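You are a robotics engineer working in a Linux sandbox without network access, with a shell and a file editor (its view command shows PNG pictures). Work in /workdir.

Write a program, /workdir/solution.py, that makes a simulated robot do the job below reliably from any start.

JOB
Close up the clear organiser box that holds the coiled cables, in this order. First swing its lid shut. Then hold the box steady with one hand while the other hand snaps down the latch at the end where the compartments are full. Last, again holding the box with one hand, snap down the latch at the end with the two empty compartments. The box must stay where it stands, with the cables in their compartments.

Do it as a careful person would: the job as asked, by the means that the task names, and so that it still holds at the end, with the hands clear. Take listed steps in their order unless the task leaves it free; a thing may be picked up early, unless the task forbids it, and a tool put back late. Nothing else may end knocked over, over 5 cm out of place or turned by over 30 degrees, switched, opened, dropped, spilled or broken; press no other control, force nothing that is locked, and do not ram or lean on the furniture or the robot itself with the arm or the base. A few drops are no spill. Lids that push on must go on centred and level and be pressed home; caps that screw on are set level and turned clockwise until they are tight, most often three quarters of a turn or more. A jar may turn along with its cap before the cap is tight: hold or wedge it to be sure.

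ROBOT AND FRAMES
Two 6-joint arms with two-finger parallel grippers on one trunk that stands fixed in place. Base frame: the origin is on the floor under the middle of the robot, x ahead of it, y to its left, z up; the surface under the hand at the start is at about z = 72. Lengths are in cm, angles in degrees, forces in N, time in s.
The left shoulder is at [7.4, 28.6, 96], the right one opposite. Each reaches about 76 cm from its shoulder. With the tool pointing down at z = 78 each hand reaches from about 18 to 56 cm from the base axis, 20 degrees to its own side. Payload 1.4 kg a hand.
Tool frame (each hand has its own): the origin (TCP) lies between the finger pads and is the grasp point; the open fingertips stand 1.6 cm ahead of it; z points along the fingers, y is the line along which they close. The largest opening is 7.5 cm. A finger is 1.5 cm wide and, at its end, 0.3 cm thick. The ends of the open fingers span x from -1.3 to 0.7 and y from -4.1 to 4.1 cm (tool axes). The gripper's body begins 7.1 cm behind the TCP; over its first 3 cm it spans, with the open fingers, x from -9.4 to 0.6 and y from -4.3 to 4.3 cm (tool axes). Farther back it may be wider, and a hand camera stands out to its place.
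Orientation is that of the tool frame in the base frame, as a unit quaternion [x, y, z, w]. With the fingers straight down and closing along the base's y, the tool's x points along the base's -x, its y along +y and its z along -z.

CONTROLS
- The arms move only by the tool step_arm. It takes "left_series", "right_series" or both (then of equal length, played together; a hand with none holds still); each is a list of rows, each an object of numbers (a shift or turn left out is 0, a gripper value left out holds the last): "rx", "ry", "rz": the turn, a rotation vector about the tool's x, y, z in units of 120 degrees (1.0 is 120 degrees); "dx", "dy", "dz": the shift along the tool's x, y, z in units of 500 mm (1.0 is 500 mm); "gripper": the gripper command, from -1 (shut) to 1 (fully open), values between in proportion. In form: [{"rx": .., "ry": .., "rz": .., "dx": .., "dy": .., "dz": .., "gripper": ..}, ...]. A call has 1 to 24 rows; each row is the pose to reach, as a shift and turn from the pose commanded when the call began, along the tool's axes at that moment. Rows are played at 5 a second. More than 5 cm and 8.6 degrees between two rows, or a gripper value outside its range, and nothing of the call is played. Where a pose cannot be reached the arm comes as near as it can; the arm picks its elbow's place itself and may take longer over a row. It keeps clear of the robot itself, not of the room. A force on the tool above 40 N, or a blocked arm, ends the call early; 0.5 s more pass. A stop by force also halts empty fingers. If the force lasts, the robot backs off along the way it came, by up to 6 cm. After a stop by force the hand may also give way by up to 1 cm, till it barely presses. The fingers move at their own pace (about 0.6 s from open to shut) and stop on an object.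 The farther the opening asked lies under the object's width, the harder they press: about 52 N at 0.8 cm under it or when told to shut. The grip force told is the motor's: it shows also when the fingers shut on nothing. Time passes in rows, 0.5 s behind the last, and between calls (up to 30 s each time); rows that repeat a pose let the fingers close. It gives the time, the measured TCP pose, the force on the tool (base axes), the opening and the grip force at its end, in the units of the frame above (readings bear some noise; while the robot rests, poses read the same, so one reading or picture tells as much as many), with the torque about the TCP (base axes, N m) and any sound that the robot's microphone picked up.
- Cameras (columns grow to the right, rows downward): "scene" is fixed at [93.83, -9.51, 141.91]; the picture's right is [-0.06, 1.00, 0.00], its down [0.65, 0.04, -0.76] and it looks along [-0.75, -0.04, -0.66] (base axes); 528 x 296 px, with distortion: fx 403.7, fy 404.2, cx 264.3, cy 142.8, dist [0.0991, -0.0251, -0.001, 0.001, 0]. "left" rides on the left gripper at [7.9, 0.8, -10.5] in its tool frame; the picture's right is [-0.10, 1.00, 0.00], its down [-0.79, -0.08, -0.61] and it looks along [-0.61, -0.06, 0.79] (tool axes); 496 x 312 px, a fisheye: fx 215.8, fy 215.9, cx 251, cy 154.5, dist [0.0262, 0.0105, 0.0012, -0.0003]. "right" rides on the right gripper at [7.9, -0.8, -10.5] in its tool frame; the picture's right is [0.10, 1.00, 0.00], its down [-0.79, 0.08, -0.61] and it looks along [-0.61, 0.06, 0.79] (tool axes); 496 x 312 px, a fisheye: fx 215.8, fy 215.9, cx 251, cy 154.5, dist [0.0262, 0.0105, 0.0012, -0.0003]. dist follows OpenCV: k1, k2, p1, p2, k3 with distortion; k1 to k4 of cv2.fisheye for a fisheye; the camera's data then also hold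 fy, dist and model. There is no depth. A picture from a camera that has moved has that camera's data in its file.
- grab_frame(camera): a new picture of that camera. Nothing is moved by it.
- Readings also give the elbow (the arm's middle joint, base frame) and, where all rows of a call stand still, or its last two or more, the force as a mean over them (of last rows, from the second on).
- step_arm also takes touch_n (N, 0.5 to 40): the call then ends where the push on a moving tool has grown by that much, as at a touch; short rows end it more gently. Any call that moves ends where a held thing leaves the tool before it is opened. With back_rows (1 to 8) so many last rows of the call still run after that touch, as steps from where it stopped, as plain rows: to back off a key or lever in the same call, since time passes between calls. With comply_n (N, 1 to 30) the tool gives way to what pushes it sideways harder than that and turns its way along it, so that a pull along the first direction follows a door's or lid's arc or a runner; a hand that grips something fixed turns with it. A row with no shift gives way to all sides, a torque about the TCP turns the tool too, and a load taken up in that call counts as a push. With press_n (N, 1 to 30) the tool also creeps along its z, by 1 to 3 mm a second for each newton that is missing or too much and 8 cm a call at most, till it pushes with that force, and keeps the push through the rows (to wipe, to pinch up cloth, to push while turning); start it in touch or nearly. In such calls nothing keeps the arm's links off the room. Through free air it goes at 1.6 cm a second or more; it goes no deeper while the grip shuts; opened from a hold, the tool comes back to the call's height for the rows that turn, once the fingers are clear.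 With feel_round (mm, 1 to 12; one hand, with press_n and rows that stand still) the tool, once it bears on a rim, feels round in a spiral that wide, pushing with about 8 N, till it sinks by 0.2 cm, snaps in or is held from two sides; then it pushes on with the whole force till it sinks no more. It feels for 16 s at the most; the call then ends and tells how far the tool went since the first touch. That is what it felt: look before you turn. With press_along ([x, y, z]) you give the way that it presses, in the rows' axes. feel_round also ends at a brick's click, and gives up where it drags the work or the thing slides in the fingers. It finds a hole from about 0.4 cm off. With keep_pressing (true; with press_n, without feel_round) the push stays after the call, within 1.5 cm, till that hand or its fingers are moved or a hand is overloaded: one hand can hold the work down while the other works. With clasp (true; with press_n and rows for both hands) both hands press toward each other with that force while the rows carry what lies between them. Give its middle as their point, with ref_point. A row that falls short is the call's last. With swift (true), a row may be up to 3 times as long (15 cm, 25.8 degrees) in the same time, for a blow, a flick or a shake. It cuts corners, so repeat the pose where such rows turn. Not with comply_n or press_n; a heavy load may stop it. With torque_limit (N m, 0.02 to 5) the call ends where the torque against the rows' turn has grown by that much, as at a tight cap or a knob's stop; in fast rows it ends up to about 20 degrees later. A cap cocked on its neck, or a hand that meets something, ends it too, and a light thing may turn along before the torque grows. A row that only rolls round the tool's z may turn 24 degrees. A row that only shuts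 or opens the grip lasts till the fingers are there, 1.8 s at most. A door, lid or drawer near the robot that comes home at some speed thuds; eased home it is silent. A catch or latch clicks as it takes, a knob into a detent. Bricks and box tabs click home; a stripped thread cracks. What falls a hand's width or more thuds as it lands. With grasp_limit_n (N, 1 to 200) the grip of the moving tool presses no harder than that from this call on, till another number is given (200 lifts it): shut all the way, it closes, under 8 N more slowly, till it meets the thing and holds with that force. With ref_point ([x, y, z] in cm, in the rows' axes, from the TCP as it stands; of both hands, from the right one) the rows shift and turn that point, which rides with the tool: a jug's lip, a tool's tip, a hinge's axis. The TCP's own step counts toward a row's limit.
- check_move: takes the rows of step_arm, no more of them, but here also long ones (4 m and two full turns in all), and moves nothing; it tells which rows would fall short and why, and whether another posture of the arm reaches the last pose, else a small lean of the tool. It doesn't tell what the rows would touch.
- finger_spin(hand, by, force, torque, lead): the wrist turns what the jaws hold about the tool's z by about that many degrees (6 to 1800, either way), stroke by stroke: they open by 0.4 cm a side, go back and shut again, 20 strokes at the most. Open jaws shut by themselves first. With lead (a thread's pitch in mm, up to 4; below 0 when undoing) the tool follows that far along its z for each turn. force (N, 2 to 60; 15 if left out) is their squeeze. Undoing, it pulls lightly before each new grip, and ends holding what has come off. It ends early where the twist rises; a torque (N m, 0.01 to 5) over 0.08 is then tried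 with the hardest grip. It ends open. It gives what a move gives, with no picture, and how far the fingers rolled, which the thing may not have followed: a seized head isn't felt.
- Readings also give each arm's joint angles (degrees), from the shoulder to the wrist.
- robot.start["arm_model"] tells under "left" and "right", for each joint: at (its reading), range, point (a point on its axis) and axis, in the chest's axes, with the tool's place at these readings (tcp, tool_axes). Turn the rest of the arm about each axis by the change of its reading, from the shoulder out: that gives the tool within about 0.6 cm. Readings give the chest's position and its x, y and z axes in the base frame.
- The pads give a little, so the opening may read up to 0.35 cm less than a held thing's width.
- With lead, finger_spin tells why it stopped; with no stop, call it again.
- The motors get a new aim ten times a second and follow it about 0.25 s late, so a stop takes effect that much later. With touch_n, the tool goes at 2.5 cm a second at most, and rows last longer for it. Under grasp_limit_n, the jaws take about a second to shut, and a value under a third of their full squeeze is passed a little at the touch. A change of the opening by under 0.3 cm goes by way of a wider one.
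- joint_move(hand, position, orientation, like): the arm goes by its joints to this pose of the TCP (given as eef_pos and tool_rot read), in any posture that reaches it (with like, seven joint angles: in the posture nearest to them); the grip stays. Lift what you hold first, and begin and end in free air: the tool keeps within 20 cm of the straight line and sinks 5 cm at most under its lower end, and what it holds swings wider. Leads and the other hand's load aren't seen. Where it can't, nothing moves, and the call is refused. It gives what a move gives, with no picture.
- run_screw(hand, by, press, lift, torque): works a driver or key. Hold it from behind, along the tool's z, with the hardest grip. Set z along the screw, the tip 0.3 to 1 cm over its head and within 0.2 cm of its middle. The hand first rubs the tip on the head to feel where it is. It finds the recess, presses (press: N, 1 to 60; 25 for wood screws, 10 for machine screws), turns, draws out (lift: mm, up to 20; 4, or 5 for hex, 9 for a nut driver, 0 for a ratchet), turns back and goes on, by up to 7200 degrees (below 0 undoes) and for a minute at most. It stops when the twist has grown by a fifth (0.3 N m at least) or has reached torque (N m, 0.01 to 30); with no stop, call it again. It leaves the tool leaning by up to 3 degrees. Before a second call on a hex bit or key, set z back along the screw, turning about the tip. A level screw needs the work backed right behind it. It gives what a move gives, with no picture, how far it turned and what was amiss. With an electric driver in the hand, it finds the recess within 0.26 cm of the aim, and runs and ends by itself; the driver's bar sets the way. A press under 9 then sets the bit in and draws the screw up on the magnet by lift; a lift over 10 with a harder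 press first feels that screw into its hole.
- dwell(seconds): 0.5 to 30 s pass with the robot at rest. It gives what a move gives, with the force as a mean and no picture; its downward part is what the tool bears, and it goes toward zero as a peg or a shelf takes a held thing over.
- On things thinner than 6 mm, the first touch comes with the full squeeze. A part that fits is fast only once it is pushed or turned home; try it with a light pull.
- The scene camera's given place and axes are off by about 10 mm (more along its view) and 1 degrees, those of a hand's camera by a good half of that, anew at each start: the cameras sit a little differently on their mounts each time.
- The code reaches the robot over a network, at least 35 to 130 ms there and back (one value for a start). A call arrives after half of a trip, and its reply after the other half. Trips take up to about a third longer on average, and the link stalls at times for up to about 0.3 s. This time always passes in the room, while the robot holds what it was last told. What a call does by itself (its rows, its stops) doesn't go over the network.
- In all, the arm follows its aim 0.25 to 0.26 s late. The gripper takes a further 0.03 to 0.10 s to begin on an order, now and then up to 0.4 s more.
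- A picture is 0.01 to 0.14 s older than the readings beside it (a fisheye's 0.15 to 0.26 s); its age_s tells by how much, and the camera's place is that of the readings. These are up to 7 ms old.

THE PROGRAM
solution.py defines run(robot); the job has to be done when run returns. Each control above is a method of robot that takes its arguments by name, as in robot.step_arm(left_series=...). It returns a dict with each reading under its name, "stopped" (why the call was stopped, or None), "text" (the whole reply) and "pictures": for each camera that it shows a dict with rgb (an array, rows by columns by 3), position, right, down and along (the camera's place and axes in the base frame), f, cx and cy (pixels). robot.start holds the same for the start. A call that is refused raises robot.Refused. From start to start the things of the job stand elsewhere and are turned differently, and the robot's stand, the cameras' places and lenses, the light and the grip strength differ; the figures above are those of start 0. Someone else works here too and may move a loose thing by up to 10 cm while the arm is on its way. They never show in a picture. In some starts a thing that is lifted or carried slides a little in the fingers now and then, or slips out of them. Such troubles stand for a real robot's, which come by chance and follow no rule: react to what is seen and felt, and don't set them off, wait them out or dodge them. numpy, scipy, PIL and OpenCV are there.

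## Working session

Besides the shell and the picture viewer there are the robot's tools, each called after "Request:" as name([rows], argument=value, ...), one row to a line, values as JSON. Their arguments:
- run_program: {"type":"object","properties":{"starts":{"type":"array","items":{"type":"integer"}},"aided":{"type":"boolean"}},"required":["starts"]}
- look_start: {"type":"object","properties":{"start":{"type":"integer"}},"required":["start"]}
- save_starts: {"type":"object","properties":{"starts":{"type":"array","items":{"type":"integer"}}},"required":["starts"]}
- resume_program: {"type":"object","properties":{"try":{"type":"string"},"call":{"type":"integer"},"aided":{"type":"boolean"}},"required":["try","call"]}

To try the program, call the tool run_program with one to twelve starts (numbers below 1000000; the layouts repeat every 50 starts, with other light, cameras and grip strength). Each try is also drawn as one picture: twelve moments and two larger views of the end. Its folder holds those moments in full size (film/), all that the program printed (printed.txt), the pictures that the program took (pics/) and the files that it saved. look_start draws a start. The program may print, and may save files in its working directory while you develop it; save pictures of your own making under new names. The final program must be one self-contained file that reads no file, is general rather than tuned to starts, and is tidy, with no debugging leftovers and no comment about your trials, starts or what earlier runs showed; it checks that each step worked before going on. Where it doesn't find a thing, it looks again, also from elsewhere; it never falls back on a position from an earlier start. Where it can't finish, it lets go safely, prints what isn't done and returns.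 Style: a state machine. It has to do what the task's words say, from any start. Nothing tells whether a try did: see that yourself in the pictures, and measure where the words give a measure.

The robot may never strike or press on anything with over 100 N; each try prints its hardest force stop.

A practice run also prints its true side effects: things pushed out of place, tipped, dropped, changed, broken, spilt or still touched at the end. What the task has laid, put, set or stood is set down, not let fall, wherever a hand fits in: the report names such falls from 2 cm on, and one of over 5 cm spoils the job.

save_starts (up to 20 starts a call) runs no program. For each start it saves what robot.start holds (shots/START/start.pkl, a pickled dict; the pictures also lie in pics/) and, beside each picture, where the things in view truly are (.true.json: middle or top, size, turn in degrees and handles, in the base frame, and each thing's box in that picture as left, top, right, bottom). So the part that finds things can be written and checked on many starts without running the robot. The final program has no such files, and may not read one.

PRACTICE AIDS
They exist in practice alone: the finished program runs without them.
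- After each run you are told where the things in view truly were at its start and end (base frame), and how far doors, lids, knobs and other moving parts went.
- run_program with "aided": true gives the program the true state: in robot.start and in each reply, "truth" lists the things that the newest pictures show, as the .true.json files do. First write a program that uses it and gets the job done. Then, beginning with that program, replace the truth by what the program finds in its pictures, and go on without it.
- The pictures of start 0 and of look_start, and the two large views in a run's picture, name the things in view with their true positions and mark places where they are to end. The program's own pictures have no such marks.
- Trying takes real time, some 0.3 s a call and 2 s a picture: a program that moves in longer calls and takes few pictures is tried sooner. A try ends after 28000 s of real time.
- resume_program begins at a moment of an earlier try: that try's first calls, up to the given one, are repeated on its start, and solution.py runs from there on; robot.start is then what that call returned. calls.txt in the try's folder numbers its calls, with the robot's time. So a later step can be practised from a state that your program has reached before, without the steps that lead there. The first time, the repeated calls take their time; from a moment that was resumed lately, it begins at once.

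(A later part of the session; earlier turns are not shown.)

```bash
cd /workdir; cat src/e_plan.py; cat src/f_job.py; cat src/x_dev.py
```

```text
# ---------------------------------------------------------------------------- postures

def postures(arm, box, spots, bearings, tilts, rolls):
    """Tool rotations with which the fingertip reaches all these spots of the box.

    The hand works at the first spot and looks from the last. Gives the rotations, their tilts,
    the joint angles at the first spot, and costs for a strained arm or a poor view.
    """
    tips = apply(box, spots)
    bearing, tilt, roll = grid(bearings, tilts, rolls)
    rotation = tool_rotation(bearing, tilt, arm.sign * roll)
    joints, reached = arm.solve(rotation, tips[:, None], arm.seed(tips[0]))
    slack = np.degrees(np.minimum(joints - arm.limits[0], arm.limits[1] - joints)).min(0)
    centres, radii = arm.balls(joints[0])
    lowest = (centres[:, 2:, 2] - radii[2:]).min(-1)
    floor = min(tips[0, 2] + 0.5, BENCH_Z + LID_TOP + 1)
    usable = reached.all(0) & (slack.min(-1) > 4) & (lowest > floor)

    cameras = frame(rotation, tips[-1] - rotation @ TIP) @ arm.mount
    outline = np.transpose(grid(np.linspace(-1, 1, 3) * HALF[0], np.linspace(-1, 1, 5) * HALF[1], [RIM]))
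    hidden = 1 - arm.eye.sample(arm.eye.free, apply(np.linalg.inv(cameras) @ box, outline)).mean(-1)
    cost = (np.abs(np.degrees(joints[0, :, 4]) - 90) / 60 + np.maximum(0, 30 - slack[:, 2]) / 12
            + 5 * hidden)
    return rotation[usable], tilt[usable], joints[0, usable], cost[usable]


def plan_hook(arms, box, edge):
    """Chooses the hand, its rotation and the part of the lid's top edge to pull on."""
    options = []
    for arm in arms:
        for across in (0.0, 8.2 * arm.sign):
            spot = edge + [0, across, 0]
            bearings = arm.bearing(apply(box, spot)) + np.array([-15, 0, 15])
            rotations, tilts, joints, cost = postures(
                arm, box, spot + [*HOOK_STROKE[[1, 0, 2]], HOOK_LOOKOUT], bearings,
                np.arange(15, 71, 5), np.arange(0, 91, 15))
            centres, radii = arm.balls(joints)
            from_hinge = (centres - apply(box, HINGE)) @ box[:3, :3]
            room = (np.hypot(from_hinge[..., 0], from_hinge[..., 2]) - radii)[:, 2:].min(-1)
            cost = cost + np.abs(tilts - 30) / 20 + 0.25 * abs(across) + np.maximum(0, 15 - room) / 2
            options += [(c, arm, rotation, spot) for c, rotation in zip(cost, rotations)]
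    if not options:
        raise Setback("the top of the lid is out of reach")
    return min(options, key=lambda option: option[0])[1:]


def plan_latch(snapper, holder, box, end):
    """Chooses both hands' rotations and the holder's spot so that the hands keep apart."""
    rotations, tilts, joints, cost = postures(
        snapper, box, np.multiply([LATCH_TOUCH, LATCH_LOOKOUT], [1, end, 1]),
        heading(box) + np.arange(-50, 51, 10), np.arange(20, 61, 5), np.arange(30, 121, 15))
    in_box = box[:3, :3].T @ rotations
    edges = FINGER_EDGES @ np.swapaxes(in_box, 1, 2)
    tip_leads = (edges[..., 0].max(-1) < 0.0) & (edges[..., 2].min(-1) > 0.35)
    flatness = np.abs(in_box[:, 0, 1]) / np.linalg.norm(in_box[:, :2, 1], axis=1)
    cost = cost + np.abs(tilts - 30) / 20 + 3 * (1 - flatness)
    best = [i for i in np.argsort(cost) if tip_leads[i]][:100]
    if not best:
        raise Setback("the latch is out of reach")
    rotations, cost = rotations[best], cost[best]
    centres, radii = snapper.balls(joints[best])

    options = []
    for x, y, penalty in ((1.0, 3.0, 0.0), (3.2, 1.5, 0.4), (0.0, 0.0, 0.6), (1.0, -3.0, 2.0)):
        hold = np.array([x, y * end, LID_TOP])
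        bearings = holder.bearing(apply(box, hold)) - holder.sign * np.array([0, 15, 30, 45])
        for rotation, tilt, posture, strain in zip(*postures(
                holder, box, [hold, hold + APPROACH * UP], bearings, np.arange(10, 61, 5), [0, 35, 70])):
            loaded = posture + holder.deflection(posture, -HOLD_FORCE * UP)
            others = holder.balls(np.array([posture, loaded]))[0].reshape(-1, 3)
            apart = cdist(centres.reshape(-1, 3), others).reshape(len(best), len(radii), -1)
            gap = (apart - radii[:, None] - np.tile(radii, 2)).min((1, 2))
            total = cost + strain + tilt / 15 + penalty + np.maximum(0, 6 - gap) / 1.5
            options += [(total[i], rotations[i], rotation, hold) for i in np.flatnonzero(gap > 1.5)]
    if not options:
        raise Setback("the two hands do not fit at the box")
    return min(options, key=lambda option: option[0])[1:]


# ----------------------------------------------------------------------------- the job

class Job:
    """The state machine. Each state does one step, checks it and gives the next state."""

    AFAR, AGAIN = [(3.0, 2.0), (4.0, 4.0)], [(1.0, 0.5), (3.0, 2.0)]

    def __init__(self, robot):
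        self.robot = robot
        self.arms = left, right = Arm(robot, "left"), Arm(robot, "right")
        left.partner, right.partner = right, left
        self.box, self.lid, self.fullness, self.ends = None, None, 0.0, None
        self.flaps = {1: FLAP_OPEN, -1: FLAP_OPEN}
        self.setbacks = self.strokes = self.pushes = self.proofs = 0
        self.snapper = self.holder = self.hold = self.rest = None

    def run(self):
        state = self.prepare
        while state and self.setbacks < MAX_SETBACKS:
            try:
                state = state()
            except (Setback, self.robot.Refused) as trouble:
                print(f"Setback: {trouble}")
                self.setbacks += 1
                state = self.prepare
        for _ in range(3):
            try:
                self.stand_back()
                break
            except (Setback, self.robot.Refused) as trouble:
                print(f"Setback: {trouble}")
        self.report()

    def report(self):
        steps = ["shut the lid", "snap the latch at the full end", "snap the latch at the empty end"]
        done = 0 if self.lid != SHUT else 1 if self.ends is None else 3 - len(self.ends)
        print("Not done: " + ", ".join(steps[done:]) if steps[done:] else "The box is closed up.")

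    def stand_back(self):
        """Lets go, the pushing hand first, and parks both hands. Each setback brings a new view."""
        for arm in sorted(self.arms, key=lambda arm: arm is self.holder):
            arm.withdraw()
        for arm in self.arms:
            arm.park(LOOKOUTS[self.setbacks % len(LOOKOUTS)])

    def come_near(self, arm, rotation, spot):
        """Brings a hand to a spot above the box, where it finds the box for itself."""
        arm.travel(rotation, apply(self.box, spot))
        arm.box, arm.skew = self.box, np.eye(3)
        return arm.locate(self.lid, self.flaps, self.AFAR)

    def moved(self, arm):
        """Takes over the box's place as the hand sees it. Tells whether the plan is outdated."""
        shift = (arm.box - self.box)[:3, 3] * [1, 1, 0]
        self.box = frame(position=shift) @ self.box
        return np.linalg.norm(shift) > 3.5

    def at_latch(self, spot):
        return spot * [1, self.ends[0], 1]

    def prepare(self):
        for arm in self.arms:
            if arm.eye is None:
                arm.calibrate()
        return self.survey

    def survey(self):
        """Finds the box and the state of its lid in all three cameras."""
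        self.stand_back()
        views = [arm.view() for arm in self.arms]
        views.append(View(self.robot.grab_frame(camera="scene")["pictures"]["scene"]))
        sightings, lid = search_bench(views)
        qualities = np.array([sighting.quality for sighting in sightings]).clip(0)
        if qualities.max() < GOOD_FIT:
            raise Setback("the box is not in sight")
        places = [[*sighting.pose[:2, 3], heading(sighting.pose)] for sighting in sightings]
        x, y, turned = np.average(places, 0, qualities ** 4 * [1, 1, 4])
        self.box, self.lid = frame(about("z", turned), [x, y, BENCH_Z]), lid
        self.fullness += sum(sighting.fullness() for sighting in sightings)
        if lid == FLAT:
            raise Setback("the lid lies flat on the bench, where no finger gets behind it")
        if lid == UPRIGHT:
            return self.shut_lid
        if self.ends is None:
            self.ends = [1, -1] if self.fullness > 0 else [-1, 1]
        return self.approach_latch

    def shut_lid(self):
        """Draws a fingertip over the lid's top edge from behind; the next survey checks it."""
        if self.strokes > 3:
            raise Setback("the lid does not come over")
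        edge = apply(lid_frame(UPRIGHT), LID_EDGE)
        arm, rotation, spot = plan_hook(self.arms, self.box, edge)
        sighting = self.come_near(arm, rotation, spot + HOOK_LOOKOUT)
        if self.moved(arm):
            self.setbacks += 1
            self.stand_back()
            return self.shut_lid
        spot = spot + apply(lid_frame(sighting.lid), LID_EDGE) - edge
        arm.way_out = [HOOK_LOOKOUT[2] * UP]
        arm.place(spot + HOOK_STROKE[0], 2.0, 1.0)
        for offset in HOOK_STROKE[1:] - 0.8 * self.strokes * UP:
            arm.glide(apply(arm.box, spot + offset), 0.6)
        self.strokes += 1
        return self.survey

    def approach_latch(self):
        """Brings the hand on the latch's side over it, and the other hand over the lid."""
        end = self.ends[0]
        self.snapper, self.holder = self.arms[::end]
        snapping, holding, self.hold = plan_latch(self.snapper, self.holder, self.box, end)
        self.come_near(self.snapper, snapping, self.at_latch(LATCH_LOOKOUT))
        if self.moved(self.snapper):
            self.setbacks += 1
            self.stand_back()
            return self.approach_latch
        self.come_near(self.holder, holding, self.hold + APPROACH * UP)
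        return self.hold_box

    def hold_box(self):
        """Sets the holding hand's fingertips on the lid and presses the box to the bench."""
        holder = self.holder
        holder.way_out = [APPROACH * UP]
        holder.place(self.hold + 1.5 * UP, tolerance=0.4)
        holder.glide(apply(holder.box, self.hold - 1.0 * UP), 0.6)
        self.rest = holder.tip
        ease({holder: holder.loaded(self.rest, -HOLD_FORCE * UP)})
        if abs(holder.spot()[2] - LID_TOP) > 1.5 or holder.exerted()[2] > -0.5 * HOLD_FORCE:
            raise Setback("the holding hand does not bear on the lid")
        return self.fold_flap

    def fold_flap(self):
        """Strokes the latch's flap down until it hangs before the box's wall."""
        snapper = self.snapper
        snapper.locate(SHUT, self.flaps, self.AGAIN)
        snapper.way_out = [-2.0 * snapper.box[:3, 0], 4.5 * UP]
        snapper.place(self.at_latch(LATCH_HOVER))
        snapper.locate(SHUT, self.flaps, self.AGAIN)
        snapper.place(self.at_latch(LATCH_HOVER))
        snapper.place(self.at_latch(LATCH_BELOW), 0.6, 0.3)
        return self.snap_flap

    def snap_flap(self):
        """Pushes the flap's end harder and harder, until the click that follows its first notch."""
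        snapper, holder = self.snapper, self.holder
        tip = apply(snapper.box, self.at_latch(LATCH_TOUCH))
        inward = snapper.box[:3, 0]
        clicks = max(2, snapper.clicks + 1)
        for force in np.arange(3.0, PUSH_FORCE, 1.0):
            push = force * (inward - np.tan(np.radians(PUSH_DIP)) * UP)
            brace = -HOLD_FORCE * UP - BRACE * max(0.0, force - 4.0) * inward
            ease({snapper: snapper.loaded(tip, push), holder: holder.loaded(self.rest, brace)})
            if snapper.clicks >= clicks or snapper.spot()[0] > LATCH_TOUCH[0] + 1.5:
                break
        ease({snapper: snapper.loaded(tip, 0 * UP), holder: holder.loaded(self.rest, -HOLD_FORCE * UP)})
        return self.check_latch

    def check_latch(self):
        """Lets go. The latch counts as snapped on two proofs: its second click, its flush look."""
        snapper, end = self.snapper, self.ends[0]
        snapper.withdraw()
        self.holder.withdraw()
        self.holder.park(LOOKOUTS[0])
        others = {-end: self.flaps[-end]}
        self.flaps[end] = snapper.locate(SHUT, others, self.AGAIN).flap_angle(end)
        self.moved(snapper)
        snapper.park(LOOKOUTS[0])
        self.proofs += int(snapper.clicks >= 2) + int(self.flaps[end] < FLAP_FLUSH)
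        if self.proofs < 2:
            raise Setback("the latch is not surely snapped")
        self.flaps[self.ends.pop(0)], self.proofs = 0.0, 0
        return self.approach_latch if self.ends else None

BRACE=0.5
def run(robot):
    Job(robot).run()


# ---- development logging (not part of the final program)
import pickle,time
np.set_printoptions(precision=2,suppress=True,linewidth=200)
class Dev:
    def __init__(s,robot):
        s.robot=robot;s.start=robot.start;s.Refused=robot.Refused;s.truth={};s.n=0;s.upd(robot.start);s.t=0;s.b0=s.tb();s.lines=[];s.state=''
    def upd(s,rep):
        for t in rep.get('truth') or []: s.truth[t['name']]=t
    def log(s,*a):
        open('log.txt','a').write(' '.join(str(x) for x in a)+'\n')
    def __getattr__(s,control):
        real=getattr(s.robot,control)
        def f(**k):
            rep=real(**k);s.upd(rep);s.rep=rep
            if control!='grab_frame':
                s.t=rep['t']
                ex=[l[:150] for l in rep['text'].split('\n') if not l.startswith(('left_','right_','chest','t:','right joints','left joints','stop'))]
                if (ex and control!='dwell') or rep['stopped']: s.log('     ',control,rep['t'],rep['stopped'],ex)
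            else:
                A=s.job.arms;cam=k['camera']
                pickle.dump(dict(pic=rep['pictures'][cam],truth=dict(s.truth),cam=cam,tag=s.state,pose={a.side:a.pose for a in A},joints={a.side:a.joints for a in A},opening={a.side:a.opening for a in A},mount={a.side:a.mount for a in A},box={a.side:a.box for a in A},skew={a.side:a.skew for a in A},lid=s.job.lid,flaps=dict(s.job.flaps)),open(f'snap_{s.n:03d}_{cam}_{s.state}.pkl','wb'));s.n+=1
            return rep
        return f
    def tb(s):
        b=s.truth.get('clear organiser box')
        return frame(about('z',b['yaw']+90.),[*b['centre'][:2],72])@frame(position=[.24,0,0]) if b else np.eye(4)
    def tr(s):
        b=s.tb();return f"{[s.truth.get(k,{}).get('now') for k in('organiser box lid','left organiser box latch','right organiser box latch')]} d{apply(np.linalg.inv(s.b0),b[:3,3])[:2]} {heading(b)-heading(s.b0):.0f}"
def run(robot):
    global ease,search_bench
    D=Dev(robot);J=D.job=Job(D)
    def wrap(name):
        real=getattr(J,name)
        def f():
            D.state=name
            try: return real()
            except Exception as e: D.log('!!',e);raise
            finally: D.log('==',name,D.t,D.tr(),*([J.box[:2,3],heading(J.box).round(1),'true',D.tb()[:2,3],heading(D.tb()).round(),'lid',J.lid,'full %.2f'%J.fullness] if name=='survey' and J.box is not None else [J.flaps,J.snapper.clicks] if name=='check_latch' else [J.snapper.spot()] if name=='fold_flap' else [J.hold,J.holder.spot(),J.holder.exerted()@J.box[:3,:3]] if name=='hold_box' else []))
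        setattr(J,name,f)
    for n in('prepare','survey','shut_lid','approach_latch','hold_box','fold_flap','snap_flap','check_latch'):wrap(n)
    ol=Arm.locate
    def locate(a,*x):
        old=a.box;S=ol(a,*x);R=a.rotation
        D.log('   see',D.n-1,a.side,'q %.2f'%S.quality,'lid %.0f'%S.lid,'chg',apply(np.linalg.inv(old),a.box[:3,3]),'vs true',apply(np.linalg.inv(D.tb()),a.box[:3,3]),'skew',np.degrees(rotation_vector(a.skew)).round(1),'tilt %.0f'%np.degrees(np.arccos(-R[2,2])))
        return S
    Arm.locate=locate
    oi=Sighting.__init__
    def init(S,*x):
        oi(S,*x)
        if D.state!='survey' and S.quality<=GOOD_FIT:D.log('   poor',D.n-1,'%.2f'%S.quality)
    Sighting.__init__=init
    osb=search_bench
    def search_bench(v):
        S,lid=osb(v);D.log('   survey',*['%s %.0f q%.2f l%.2f f%.2f |'%(s.pose[:2,3].round(1),heading(s.pose),s.quality,s.lid_quality(),s.fullness()) for s in S]);return S,lid
    oe=ease
    def ease(g):
        oe(g)
        if len(g)==2:
            R=J.box[:3,:3];D.log('     push',D.tr(),J.snapper.spot(),J.snapper.exerted()@R,'hold',(J.holder.tip-J.rest)@R,J.holder.exerted()@R)
    J.run();D.log('END',D.t,D.tr())
```

```bash
cd /workdir; cat src/c_cam.py; cat src/d_see.py; cat src/x_load.py; cat vlib.py; cat bench2.py; cat show.py; cat t15.py
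```

```text
# ---------------------------------------------------------------------------- pictures

def camera_pose(picture):
    axes = np.transpose([picture["right"], picture["down"], picture["along"]])
    return frame(Rotation.from_matrix(axes).as_matrix(), picture["position"])


def series(coefficients, value):
    """1 + c0 v + c1 v^2 + ..."""
    total = 0.0
    for coefficient in coefficients[::-1]:
        total = (total + float(coefficient)) * value
    return 1.0 + total


def project(picture, points):
    """Pixels of points given in the camera's axes."""
    x, y, z = np.moveaxis(points, -1, 0)
    k = picture["dist"]
    if picture["model"] == "fisheye":
        radius = np.hypot(x, y) + 1e-9
        angle = np.arctan2(radius, z)
        scale = angle * series(k, angle * angle) / radius
    else:
        z = np.maximum(z, 1.0)
        scale = series(k[:2], np.minimum((x * x + y * y) / (z * z), 1.0)) / z
    fx, fy, cx, cy = (float(picture[name]) for name in ("f", "fy", "cx", "cy"))
    return np.stack([fx * x * scale + cx, fy * y * scale + cy], -1)


class Edges:
    """Samples along straight edges. Each edge is (start, end, ways into the faces it bounds)."""

    def __init__(self, edges, spacing, weight=1.0):
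        points, tangents, fins = [], [], []
        for start, end, *ways in edges:
            along = np.subtract(end, start, dtype=float)
            count = max(1, round(np.linalg.norm(along) / spacing))
            points += [start + along * (i + 0.5) / count for i in range(count)]
            tangents += [along / np.linalg.norm(along)] * count
            fins += [[*ways, np.zeros(3)][:2]] * count
        self.weight, self.points, tangents = weight * spacing, np.array(points), np.array(tangents)
        self.pairs = np.float32([*self.points, *(self.points + 0.1 * tangents)])
        self.normals = np.cross(fins, tangents[:, None]).reshape(-1, 3)
        self.levels = (self.normals * np.repeat(self.points, 2, axis=0)).sum(-1)


def ring(half, z, wall, plate):
    """The edges of a level rectangle that bounds walls (1 above it, -1 below) and a plate."""
    x, y = half
    edges = []
    for side in (-1, 1):
        edges.append(([side * x, CORNER - y, z], [side * x, y - CORNER, z],
                      wall * UP, [-side * plate, 0, 0]))
        edges.append(([CORNER - x, side * y, z], [x - CORNER, side * y, z],
                      wall * UP, [0, -side * plate, 0]))
    return edges


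def body_edges():
    x, y = FOOT
    edges = ring(FOOT, FLOOR, 1, 1) + ring(HALF, RIM, -1, 0)
    for z, way in ((FLOOR, UP), (RIM, -UP)):
        edges += [([-x, v, z], [x, v, z], way) for v in (-DIVIDER, DIVIDER)]
        edges += [([0, -y, z], [0, y, z], way)]
    return edges


def lid_edges():
    return ring(HALF, LID_TOP, -1, 1) + ring(HALF, RIM, 1, 0)


def flap_edges():
    """A latch's flap with its window, hanging straight down from its pivot."""
    edges = []
    for half, top, bottom, way in ((FLAP_WIDTH / 2, -0.2, -FLAP_LENGTH, 1), (*WINDOW, -1)):
        edges += [([0, v, top], [0, v, bottom], [0, -v * way, 0]) for v in (-half, half)]
        edges += [([0, -half, bottom], [0, half, bottom], way * UP)]
    return edges + [([0, -half, top], [0, half, top], UP)]


def finger_edges(opening):
    """The outline of the fingers as the hand's own camera sees it, in the tool frame."""
    edges = []
    for side in (-1, 1):
        def corner(x, y, z):
            return [x, side * (y + opening / 2), z]
        tip, kink = corner(0.55, 0.25, 1.6), corner(0.55, 0.75, -1.2)
        edges += [(corner(0.55, 0, 1.6), tip, -UP), (tip, kink, [0, -side, 0]),
                  (kink, corner(0.55, 2.18, -4.5), [0, -side, 0]),
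                  (corner(-0.95, 0, 1.05), corner(-3.6, 0, -3.0), [1, 0, 0])]
    return edges


BODY, LID, FLAP = Edges(body_edges(), 1.0), Edges(lid_edges(), 1.0), Edges(flap_edges(), 0.2, 2.0)
ROUGH_BODY, ROUGH_LID = Edges(body_edges(), 3.3), Edges(lid_edges(), 3.3)


def lid_frame(angle):
    return pivot(about("y", angle), HINGE)


def flap_frame(end, angle):
    return frame(about("y", angle), LATCH_PIVOT * [1, end, 1])


class View:
    """One picture, prepared for matching edges that are greyer on their inner side."""

    def __init__(self, picture, camera=None, free=None):
        self.picture = picture
        self.camera = camera_pose(picture) if camera is None else camera
        red, green, blue = np.log(np.float32(picture["rgb"]) + 6).transpose(2, 0, 1)
        self.greyness, self.brightness = green + blue - 2 * red, green
        self.free = np.ones(green.shape, bool) if free is None else free
        self.slopes = {}

    def sample(self, image, points):
        """An image's values at points (n, m, 3) given in the camera's axes; 0 outside it."""
        pixels = np.float32(project(self.picture, points))
        return cv2.remap(np.float32(image), pixels, None, cv2.INTER_LINEAR)

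    def slope(self, blur, light):
        """Gradients of greyness plus a share of brightness, cut off softly at length 1."""
        if (blur, light) not in self.slopes:
            free = np.float32(self.free)
            smooth, weight = (cv2.GaussianBlur(image, (0, 0), blur) for image in
                              ((self.greyness + light * self.brightness) * free, free))
            slope = np.dstack(np.gradient(smooth / (weight + 1e-6))[::-1]) * np.hypot(blur, 1.0)
            slope /= np.hypot(np.linalg.norm(slope, axis=-1, keepdims=True), 0.03 * (1 + abs(light)))
            self.slopes[blur, light] = np.float32(np.dstack([slope, free]) * free[..., None])
        return self.slopes[blur, light]

    def support(self, edges, poses, blur, light):
        """For poses (n, 4, 4) in the camera's axes: the edge length borne out, and that in view.

        Each clear face makes the picture paler, so an edge counts once for each face that
        begins at it, with the sign of the side on which that face appears.
        """
        pairs = project(self.picture, np.float32(apply(poses, edges.pairs)))
        pixels, ahead = np.split(pairs, 2, axis=1)
        slope = cv2.remap(self.slope(blur, light), pixels.copy(), None, cv2.INTER_LINEAR)
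        dx, dy = np.moveaxis(ahead - pixels, -1, 0)
        across = (slope[..., 0] * dy - slope[..., 1] * dx) / (np.hypot(dx, dy) + 1e-6)
        eye = -np.einsum("nij,ni->nj", poses[:, :3, :3], poses[:, :3, 3])
        faces = np.sign(edges.levels - eye @ edges.normals.T)
        layers = (faces[:, 0::2] + faces[:, 1::2]) * edges.weight
        return np.sum([layers * across * np.abs(across), np.abs(layers) * slope[..., 2]], -1)


def optimise(score, spread, stages, caution):
    """Differential evolution of offsets round zero. A stage is (size, rounds, *score's settings)."""
    random = np.random.default_rng(0)
    members = random.normal(size=(stages[0][0], len(spread)))
    for size, rounds, *settings in stages:
        def merit(offsets):
            return score(offsets * spread, *settings)[0] - caution * (offsets ** 2).sum(-1)

        members, merits = members[:size], merit(members[:size])
        for _ in range(rounds):
            leaders = members[random.choice(np.argsort(-merits)[:size // 8], size)]
            trials = members + random.uniform(0.3, 0.9, (size, 1)) * (
                leaders - members + random.permutation(members) - random.permutation(members))
            gains = merit(trials) - merits
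            members[gains > 0], merits = trials[gains > 0], merits + np.maximum(gains, 0)
        members = members[np.argsort(-merits)]
    found, in_view = score(members[:1] * spread, *settings)[:, 0]
    return members[0] * spread, found, in_view


def nudged(pose, centre, offsets):
    """The pose turned about a centre and shifted by each row of offsets (degrees, cm)."""
    turned = pivot(turn(np.radians(offsets[..., :3])), centre)
    return frame(position=offsets[..., 3:6]) @ turned @ pose


def find_mount(pictures, nominal, opening):
    """The hand camera's pose in the tool frame, from where the open fingers appear."""
    fingers, views = Edges(finger_edges(opening), 0.2), [View(picture) for picture in pictures]

    def score(offsets, blur):
        tools = np.linalg.inv(nominal) @ nudged(np.eye(4), np.zeros(3), offsets)
        return sum(view.support(fingers, tools, blur, -3.0) for view in views)

    stages = [(400, 2, 4.0), (100, 10, 2.0), (60, 30, 1.0)]
    offsets, _, _ = optimise(score, np.repeat([0.5, 0.45], 3), stages, 0.1 * len(views))
    return np.linalg.inv(nudged(np.eye(4), np.zeros(3), offsets)) @ nominal


def clear_of_fingers(picture, mount):
    """The pixels of a hand camera that show neither its shut fingers nor the lens's rim."""
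    half = np.array([[0.55, 0.45, 1.9], [0.55, 0.95, -1.2], [0.55, 2.4, -4.5], [0.55, 2.7, -6.0],
                     [0.55, 4.6, -6.0], [0.55, 4.6, -9.0], [2.0, 3.0, -11.0]])
    outline = project(picture, apply(np.linalg.inv(mount), [*half, *half[::-1] * [1, -1, 1]]))
    mask = np.zeros(picture["rgb"].shape[:2], np.uint8)
    cv2.circle(mask, (round(picture["cx"]), round(picture["cy"])), 238, 1, -1)
    cv2.fillPoly(mask, [np.int32(outline.round())], 0)
    return mask > 0


class Sighting:
    """The box fitted to one view, starting from a guess of its pose in the base frame."""

    WIDE = [(4000, 0, 8.0, 0.0), (600, 6, 8.0, 0.0), (400, 10, 4.0, 0.3)]
    FINE = [(300, 20, 2.0, 0.5), (100, 35, 1.0, 0.5)]

    def __init__(self, view, guess, centre, degrees, distance, lid, flaps):
        self.view, self.flaps = view, flaps
        to_camera = np.linalg.inv(view.camera)

        def score(offsets, blur, light):
            poses = to_camera @ nudged(guess, centre, offsets)
            return self.support(poses, lid + offsets[:, 6], blur, light)

        spread = np.array([degrees] * 3 + [distance] * 3 + [3.0 if lid > 20 else 0.2])
        stages = self.WIDE + self.FINE if distance > 0.5 else self.FINE
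        offsets, found, in_view = optimise(score, spread, stages, 2.0)
        self.pose, self.lid = nudged(guess, centre, offsets), lid + offsets[6]
        self.seen, self.quality = to_camera @ self.pose, found / max(in_view, 150.0)

    def support(self, poses, lid, blur, light):
        lids = poses @ lid_frame(lid)
        if blur > 2:
            parts = [(ROUGH_BODY, poses), (ROUGH_LID, lids)]
        else:
            parts = [(BODY, poses), (LID, lids)]
            parts += [(FLAP, lids @ flap_frame(*flap)) for flap in self.flaps.items()]
        return sum(self.view.support(*part, blur, light) for part in parts)

    def lid_quality(self):
        found, in_view = self.view.support(LID, self.seen @ lid_frame([self.lid]), 1.0, 0.5)[:, 0]
        return found / max(in_view, 30.0)

    def flap_angle(self, end):
        angles = np.arange(0.0, 111.0, 2.0)
        flaps = self.seen @ lid_frame(self.lid) @ flap_frame(end, angles)
        return angles[self.view.support(FLAP, flaps, 1.0, 0.5)[0].argmax()]

    def fullness(self):
        """A vote for the end whose compartments show more fine pattern; the left one is above 0."""
        fine, coarse = (cv2.GaussianBlur(self.view.brightness, (0, 0), blur) for blur in (0.8, 2.0))
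        x, y = grid(np.r_[-4.9:-1.4:0.5, 1.4:4.9:0.5], np.r_[5:8.6:0.5])
        points = np.array([apply(self.seen, np.c_[x, y * end, np.ones_like(x)]) for end in (1, -1)])
        free = self.view.sample(self.view.free, points)
        pattern = (self.view.sample(np.abs(fine - coarse), points) * free).sum(-1) + 1e-6
        left, right = pattern / (free.sum(-1) + 1e-6)
        return np.log(left / right) * free.mean(-1).min() * self.quality ** 2


def search_bench(views):
    """Tries the box all over the bench. Gives each view's sighting of it, and the lid's state."""
    axes = np.arange(27.0, 82.0, 1.5), np.arange(-33.0, 34.0, 1.5), np.arange(-75.0, 76.0, 7.5)
    x, y, turned = grid(*axes)
    boxes = frame(about("z", turned), np.c_[x, y, np.full_like(x, BENCH_Z)])
    parts = [(ROUGH_BODY, np.eye(4))] + [(ROUGH_LID, lid_frame(lid)) for lid in LID_STATES]
    scores = []
    for view in views:
        batches = np.array_split(np.linalg.inv(view.camera) @ boxes, 40)
        body, *lids = (
            np.concatenate([view.support(edges, poses @ part, 3.0, 0.0)[0] for poses in batches])
            for edges, part in parts)
        scores.append(np.maximum(0, body + np.max(lids, 0)).reshape([len(axis) for axis in axes]))
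    votes = sum(maximum_filter(score, (5, 5, 3)) ** 3 for score in scores).ravel()
    best = (votes + 0.01 * sum(scores).ravel() ** 3).argmax()
    near = (np.hypot(x - x[best], y - y[best]) < 5) & (np.abs(turned - turned[best]) < 10)
    guesses = [boxes[np.where(near, score.ravel(), -1).argmax()] for score in scores]
    sightings = {lid: [Sighting(view, guess, guess[:3, 3], 2.0, 0.8, lid, {})
                       for view, guess in zip(views, guesses)] for lid in LID_STATES}
    evidence = {lid: np.median([one.lid_quality() for one in sightings[lid]]) - doubt
                for lid, doubt in ((UPRIGHT, 0.12), (FLAT, 0.3))}
    lid = max(evidence, key=evidence.get) if max(evidence.values()) > 0 else SHUT
    return sightings[lid], lid

def run(robot):
    D=Dev(robot);J=D.job=Job(D);L,R=J.arms
    for a in J.arms:a.park(LOOKOUTS[0]);a.set_fingers(-1)
    D.grab_frame(camera='scene');rec=[]
    for a,tilt,K in((R,45.,10),(R,45.,14),(R,30.,10),(R,55.,10),(L,45.,10),(L,10.,10)):
        STIFFNESS[3]=K
        a.box=J.box=D.tb();hold=np.array([0,0,LID_TOP]);b=a.bearing(J.box[:3,3])
        try:
            a.travel(tool_rotation(b,tilt,0.),apply(a.box,hold+6*UP))
            a.way_out=[6*UP];a.place(hold+2*UP,tolerance=.3)
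            RT=about('z',b);b0=D.tb();D.log('CASE',a.side,tilt,K,np.degrees(a.joints))
            for z in np.arange(1.5,-2,-.4):
                a.glide(apply(a.box,hold+z*UP),.6)
                if a.spot()[2]-LID_TOP-z>.4:break
            rest=a.tip;j0=a.joints
            for f in np.arange(2,21,2):
                ease({a:a.loaded(rest,-f*UP)});P=a.chain(a.aim)[0];F=np.array(D.rep[a.side+'_wrist_force'])
                rec.append((a.side,a.joints,a.aim,F,D.rep[a.side+'_moment']))
                D.log(f,'read',(a.tip-rest)@RT,'box',((D.tb()-b0)[:3,3]@RT)[:2],'F',(F@RT).round(1),'ex',(a.exerted()@RT).round(1),'dq',np.degrees(a.joints-j0).round(1)[1:4],'lag %.1f %.0f'%(np.linalg.norm(P[:3,3]-a.pose[:3,3]),np.degrees(np.linalg.norm(rotation_vector(P[:3,:3].T@a.pose[:3,:3])))))
        except Setback as e:D.log('!!',D.rep[a.side+'_wrist_force'])
        a.withdraw();a.park(LOOKOUTS[0])
    pickle.dump(rec,open('rec.pkl','wb'))
import pickle,json,sys,time,types,glob
for f in('a_base','c_cam','d_see'): exec(open(f'/workdir/src/{f}.py').read())
from mont import mont
np.set_printoptions(precision=2,suppress=True,linewidth=200)
def truebox(s):
    T={}
    for c in ['scene','left','right']:
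        for t in json.load(open(f'shots/{s}/pics/000_{c}.true.json'))['things']: T.setdefault(t['name'],t)
    return tbox(T),T['organiser box lid']['now']
def tbox(T):
    b=T['clear organiser box'];return frame(about('z',b['yaw']+90.),[*b['centre'][:2],72])@frame(position=[.24,0,0])
def draw(view,parts,scale=3,crop=True,half=None):
    im=view.picture['rgb'][:,:,::-1].astype(float);pts=np.concatenate([project(view.picture,apply(p,e.points)) for e,p in parts])
    c=np.clip((pts.min(0)+pts.max(0))/2,0,[495,311]).astype(int);h=half or 80
    im=cv2.copyMakeBorder(im,h,h,h,h,0)[c[1]:c[1]+2*h,c[0]:c[0]+2*h]
    im=(255*np.clip(im/np.percentile(im,99.5),0,1)**.9).astype(np.uint8);im=cv2.resize(im,None,fx=scale,fy=scale,interpolation=cv2.INTER_CUBIC)
    for k,(e,p) in enumerate(parts):
        for q in project(view.picture,apply(p,e.points)):
            cv2.circle(im,tuple(np.round(((q-c+h+.5)*scale-.5)*4).astype(int).tolist()),4,[(0,0,255),(0,200,0),(255,0,0),(255,0,255)][k%4],-1,cv2.LINE_AA,2)
    return im
def snaps(pat):
    for f in sorted(glob.glob(pat)):
        d=pickle.load(open(f,'rb'))
        if 'pose' in d: d['name']=f.split('/')[1][-7:]+f.split('snap')[1][:-4];yield d
def ang(d,k):return d['truth'].get(k,{}).get('now',88.)
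def mounts(run):
    M={}
    for d in snaps(run+'/snap_*open.pkl'):
        m=find_mount([d['pic']],np.linalg.inv(d['pose'][d['cam']])@camera_pose(d['pic']),7.5);M[d['cam']]=m,clear_of_fingers(d['pic'],m)
    return M
def mkview(d,M):
    if d['cam']=='scene':return View(d['pic'])
    m,free=M[d['cam']];return View(d['pic'],d['pose'][d['cam']]@m,free)
def drawS(S,scale=2,half=100):
    P=np.linalg.inv(S.view.camera)@S.pose;L=P@lid_frame(S.lid)
    return draw(S.view,[(BODY,P),(LID,L)]+[(FLAP,L@flap_frame(e,a)) for e,a in S.flaps.items()],scale,half=half)
def dview(d):
    c=d['cam']
    if c=='scene':return View(d['pic'])
    return View(d['pic'],d['pose'][c]@d['mount'][c],clear_of_fingers(d['pic'],d['mount'][c]))
def dguess(d):
    c=d['cam'];tip=apply(d['pose'][c],TIP);return pivot(d['skew'][c],tip)@d['box'][c],tip
def dflaps(d):return {1:ang(d,'left organiser box latch'),-1:ang(d,'right organiser box latch')}
def snap(run,i):return next(snaps(f'runs/{run}/snap_{i:03d}*.pkl'))
from vlib import *
import multiprocessing as mp
I=pickle.load(open('bench.pkl','rb'))
def found(S):return S.support(S.seen[None],np.array([S.lid]),1.,.5)[0,0]
def A(v,g,tip,lid,fl):return Sighting(v,g,tip,3.,2.,lid,fl)
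def slide(v,S,tip,lid,fl,ds,sp):
    return max([S]+[Sighting(v,S.pose@frame(position=[0,s,0]),tip,*sp,S.lid if lid else 0.,fl) for s in ds],key=found)
def one(k):
    d=I[k//2];r=np.random.default_rng(k);v=dview(d);tip=apply(d['pose'][d['cam']],TIP);R=d['ref'][1];tb=tbox(d['truth'])
    g=nudged(tb,tb[:3,3],r.normal(size=6)*[0,0,2,1.5,1.5,0]);lid,fl=d['lidstate'],dflaps(d)
    t0=time.time();S=A(v,g,tip,lid,fl);t1=time.time()
    out=[S,slide(v,S,tip,lid,fl,(0,),(1.,.5)),slide(v,S,tip,lid,fl,(-1.8,0,1.8),(1.,.5))];t2=time.time()
    out.append(slide(v,out[-1],tip,lid,fl,(0,),(.7,.25)))
    return [[np.linalg.norm(apply(np.linalg.inv(s.pose),tip)-apply(np.linalg.inv(R),tip)),found(s)/d['ref'][0],s.quality] for s in out],(t1-t0,t2-t1)
if __name__=='__main__':
    with mp.Pool(2) as p:O=p.map(one,range(0,2*len(I)))
    E=np.array([o[0] for o in O]);print(np.mean([o[1] for o in O],0))
    for j in range(E.shape[1]):print(j,'median %.2f'%np.median(E[:,j,0]),[(t,int((E[:,j,0]>t).sum())) for t in(.3,.5,1.)],'score',E[:,j,1].mean().round(3),np.sort(E[:,j,1])[:5])
    for k in np.flatnonzero(E[:,-1,0]>.5):print(I[k//2]['name'],E[k].ravel())
import sys,glob,pickle
from mont import *
run=sys.argv[1];sel=sys.argv[2].split(',') if len(sys.argv)>2 and sys.argv[2]!='all' else None
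cols=int(sys.argv[3]) if len(sys.argv)>3 else 3;sc=float(sys.argv[4]) if len(sys.argv)>4 else 1
fs=sorted(glob.glob(f'runs/{run}*/**/snap_*.pkl',recursive=True))
if sel: fs=[f for f in fs if str(int(f.split('snap_')[1][:3])) in sel]
ims=[(255*(pickle.load(open(f,'rb'))['pic']['rgb'][:,:,::-1]/255.)**.75).astype(np.uint8) for f in fs]
cv2.imwrite('v/a.png',mont(ims,cols,sc,[f.split('/')[1][:3]+' '+f.split('snap_')[1][:-4] for f in fs]))
from vlib import *
ims=[];lab=[]
for a in sys.argv[1:]:
    run,i=a.split(':');d=snap(run,int(i));g,tip=dguess(d);tb=tbox(d['truth']);v=dview(d)
    for name,G,sp in(('asrun',g,(3.,2.) if d['tag'] in('approach_latch','shut_lid') else (1.,.5)),('true',tb,(2.,.5))):
        S=Sighting(v,G,tip,*sp,d['lid'],d['flaps']);e=apply(np.linalg.inv(tb),tip)-apply(np.linalg.inv(S.pose),tip)
        print(a,name,'q%.2f'%S.quality,e,np.degrees(rotation_vector(S.pose[:3,:3]@tb[:3,:3].T)),S.support(S.seen[None],np.array([S.lid]),1.,.5).ravel())
        ims.append(drawS(S,2.4,105));lab.append(a[4:]+name)
cv2.imwrite('v/a.png',mont(ims,4,1,lab))
```

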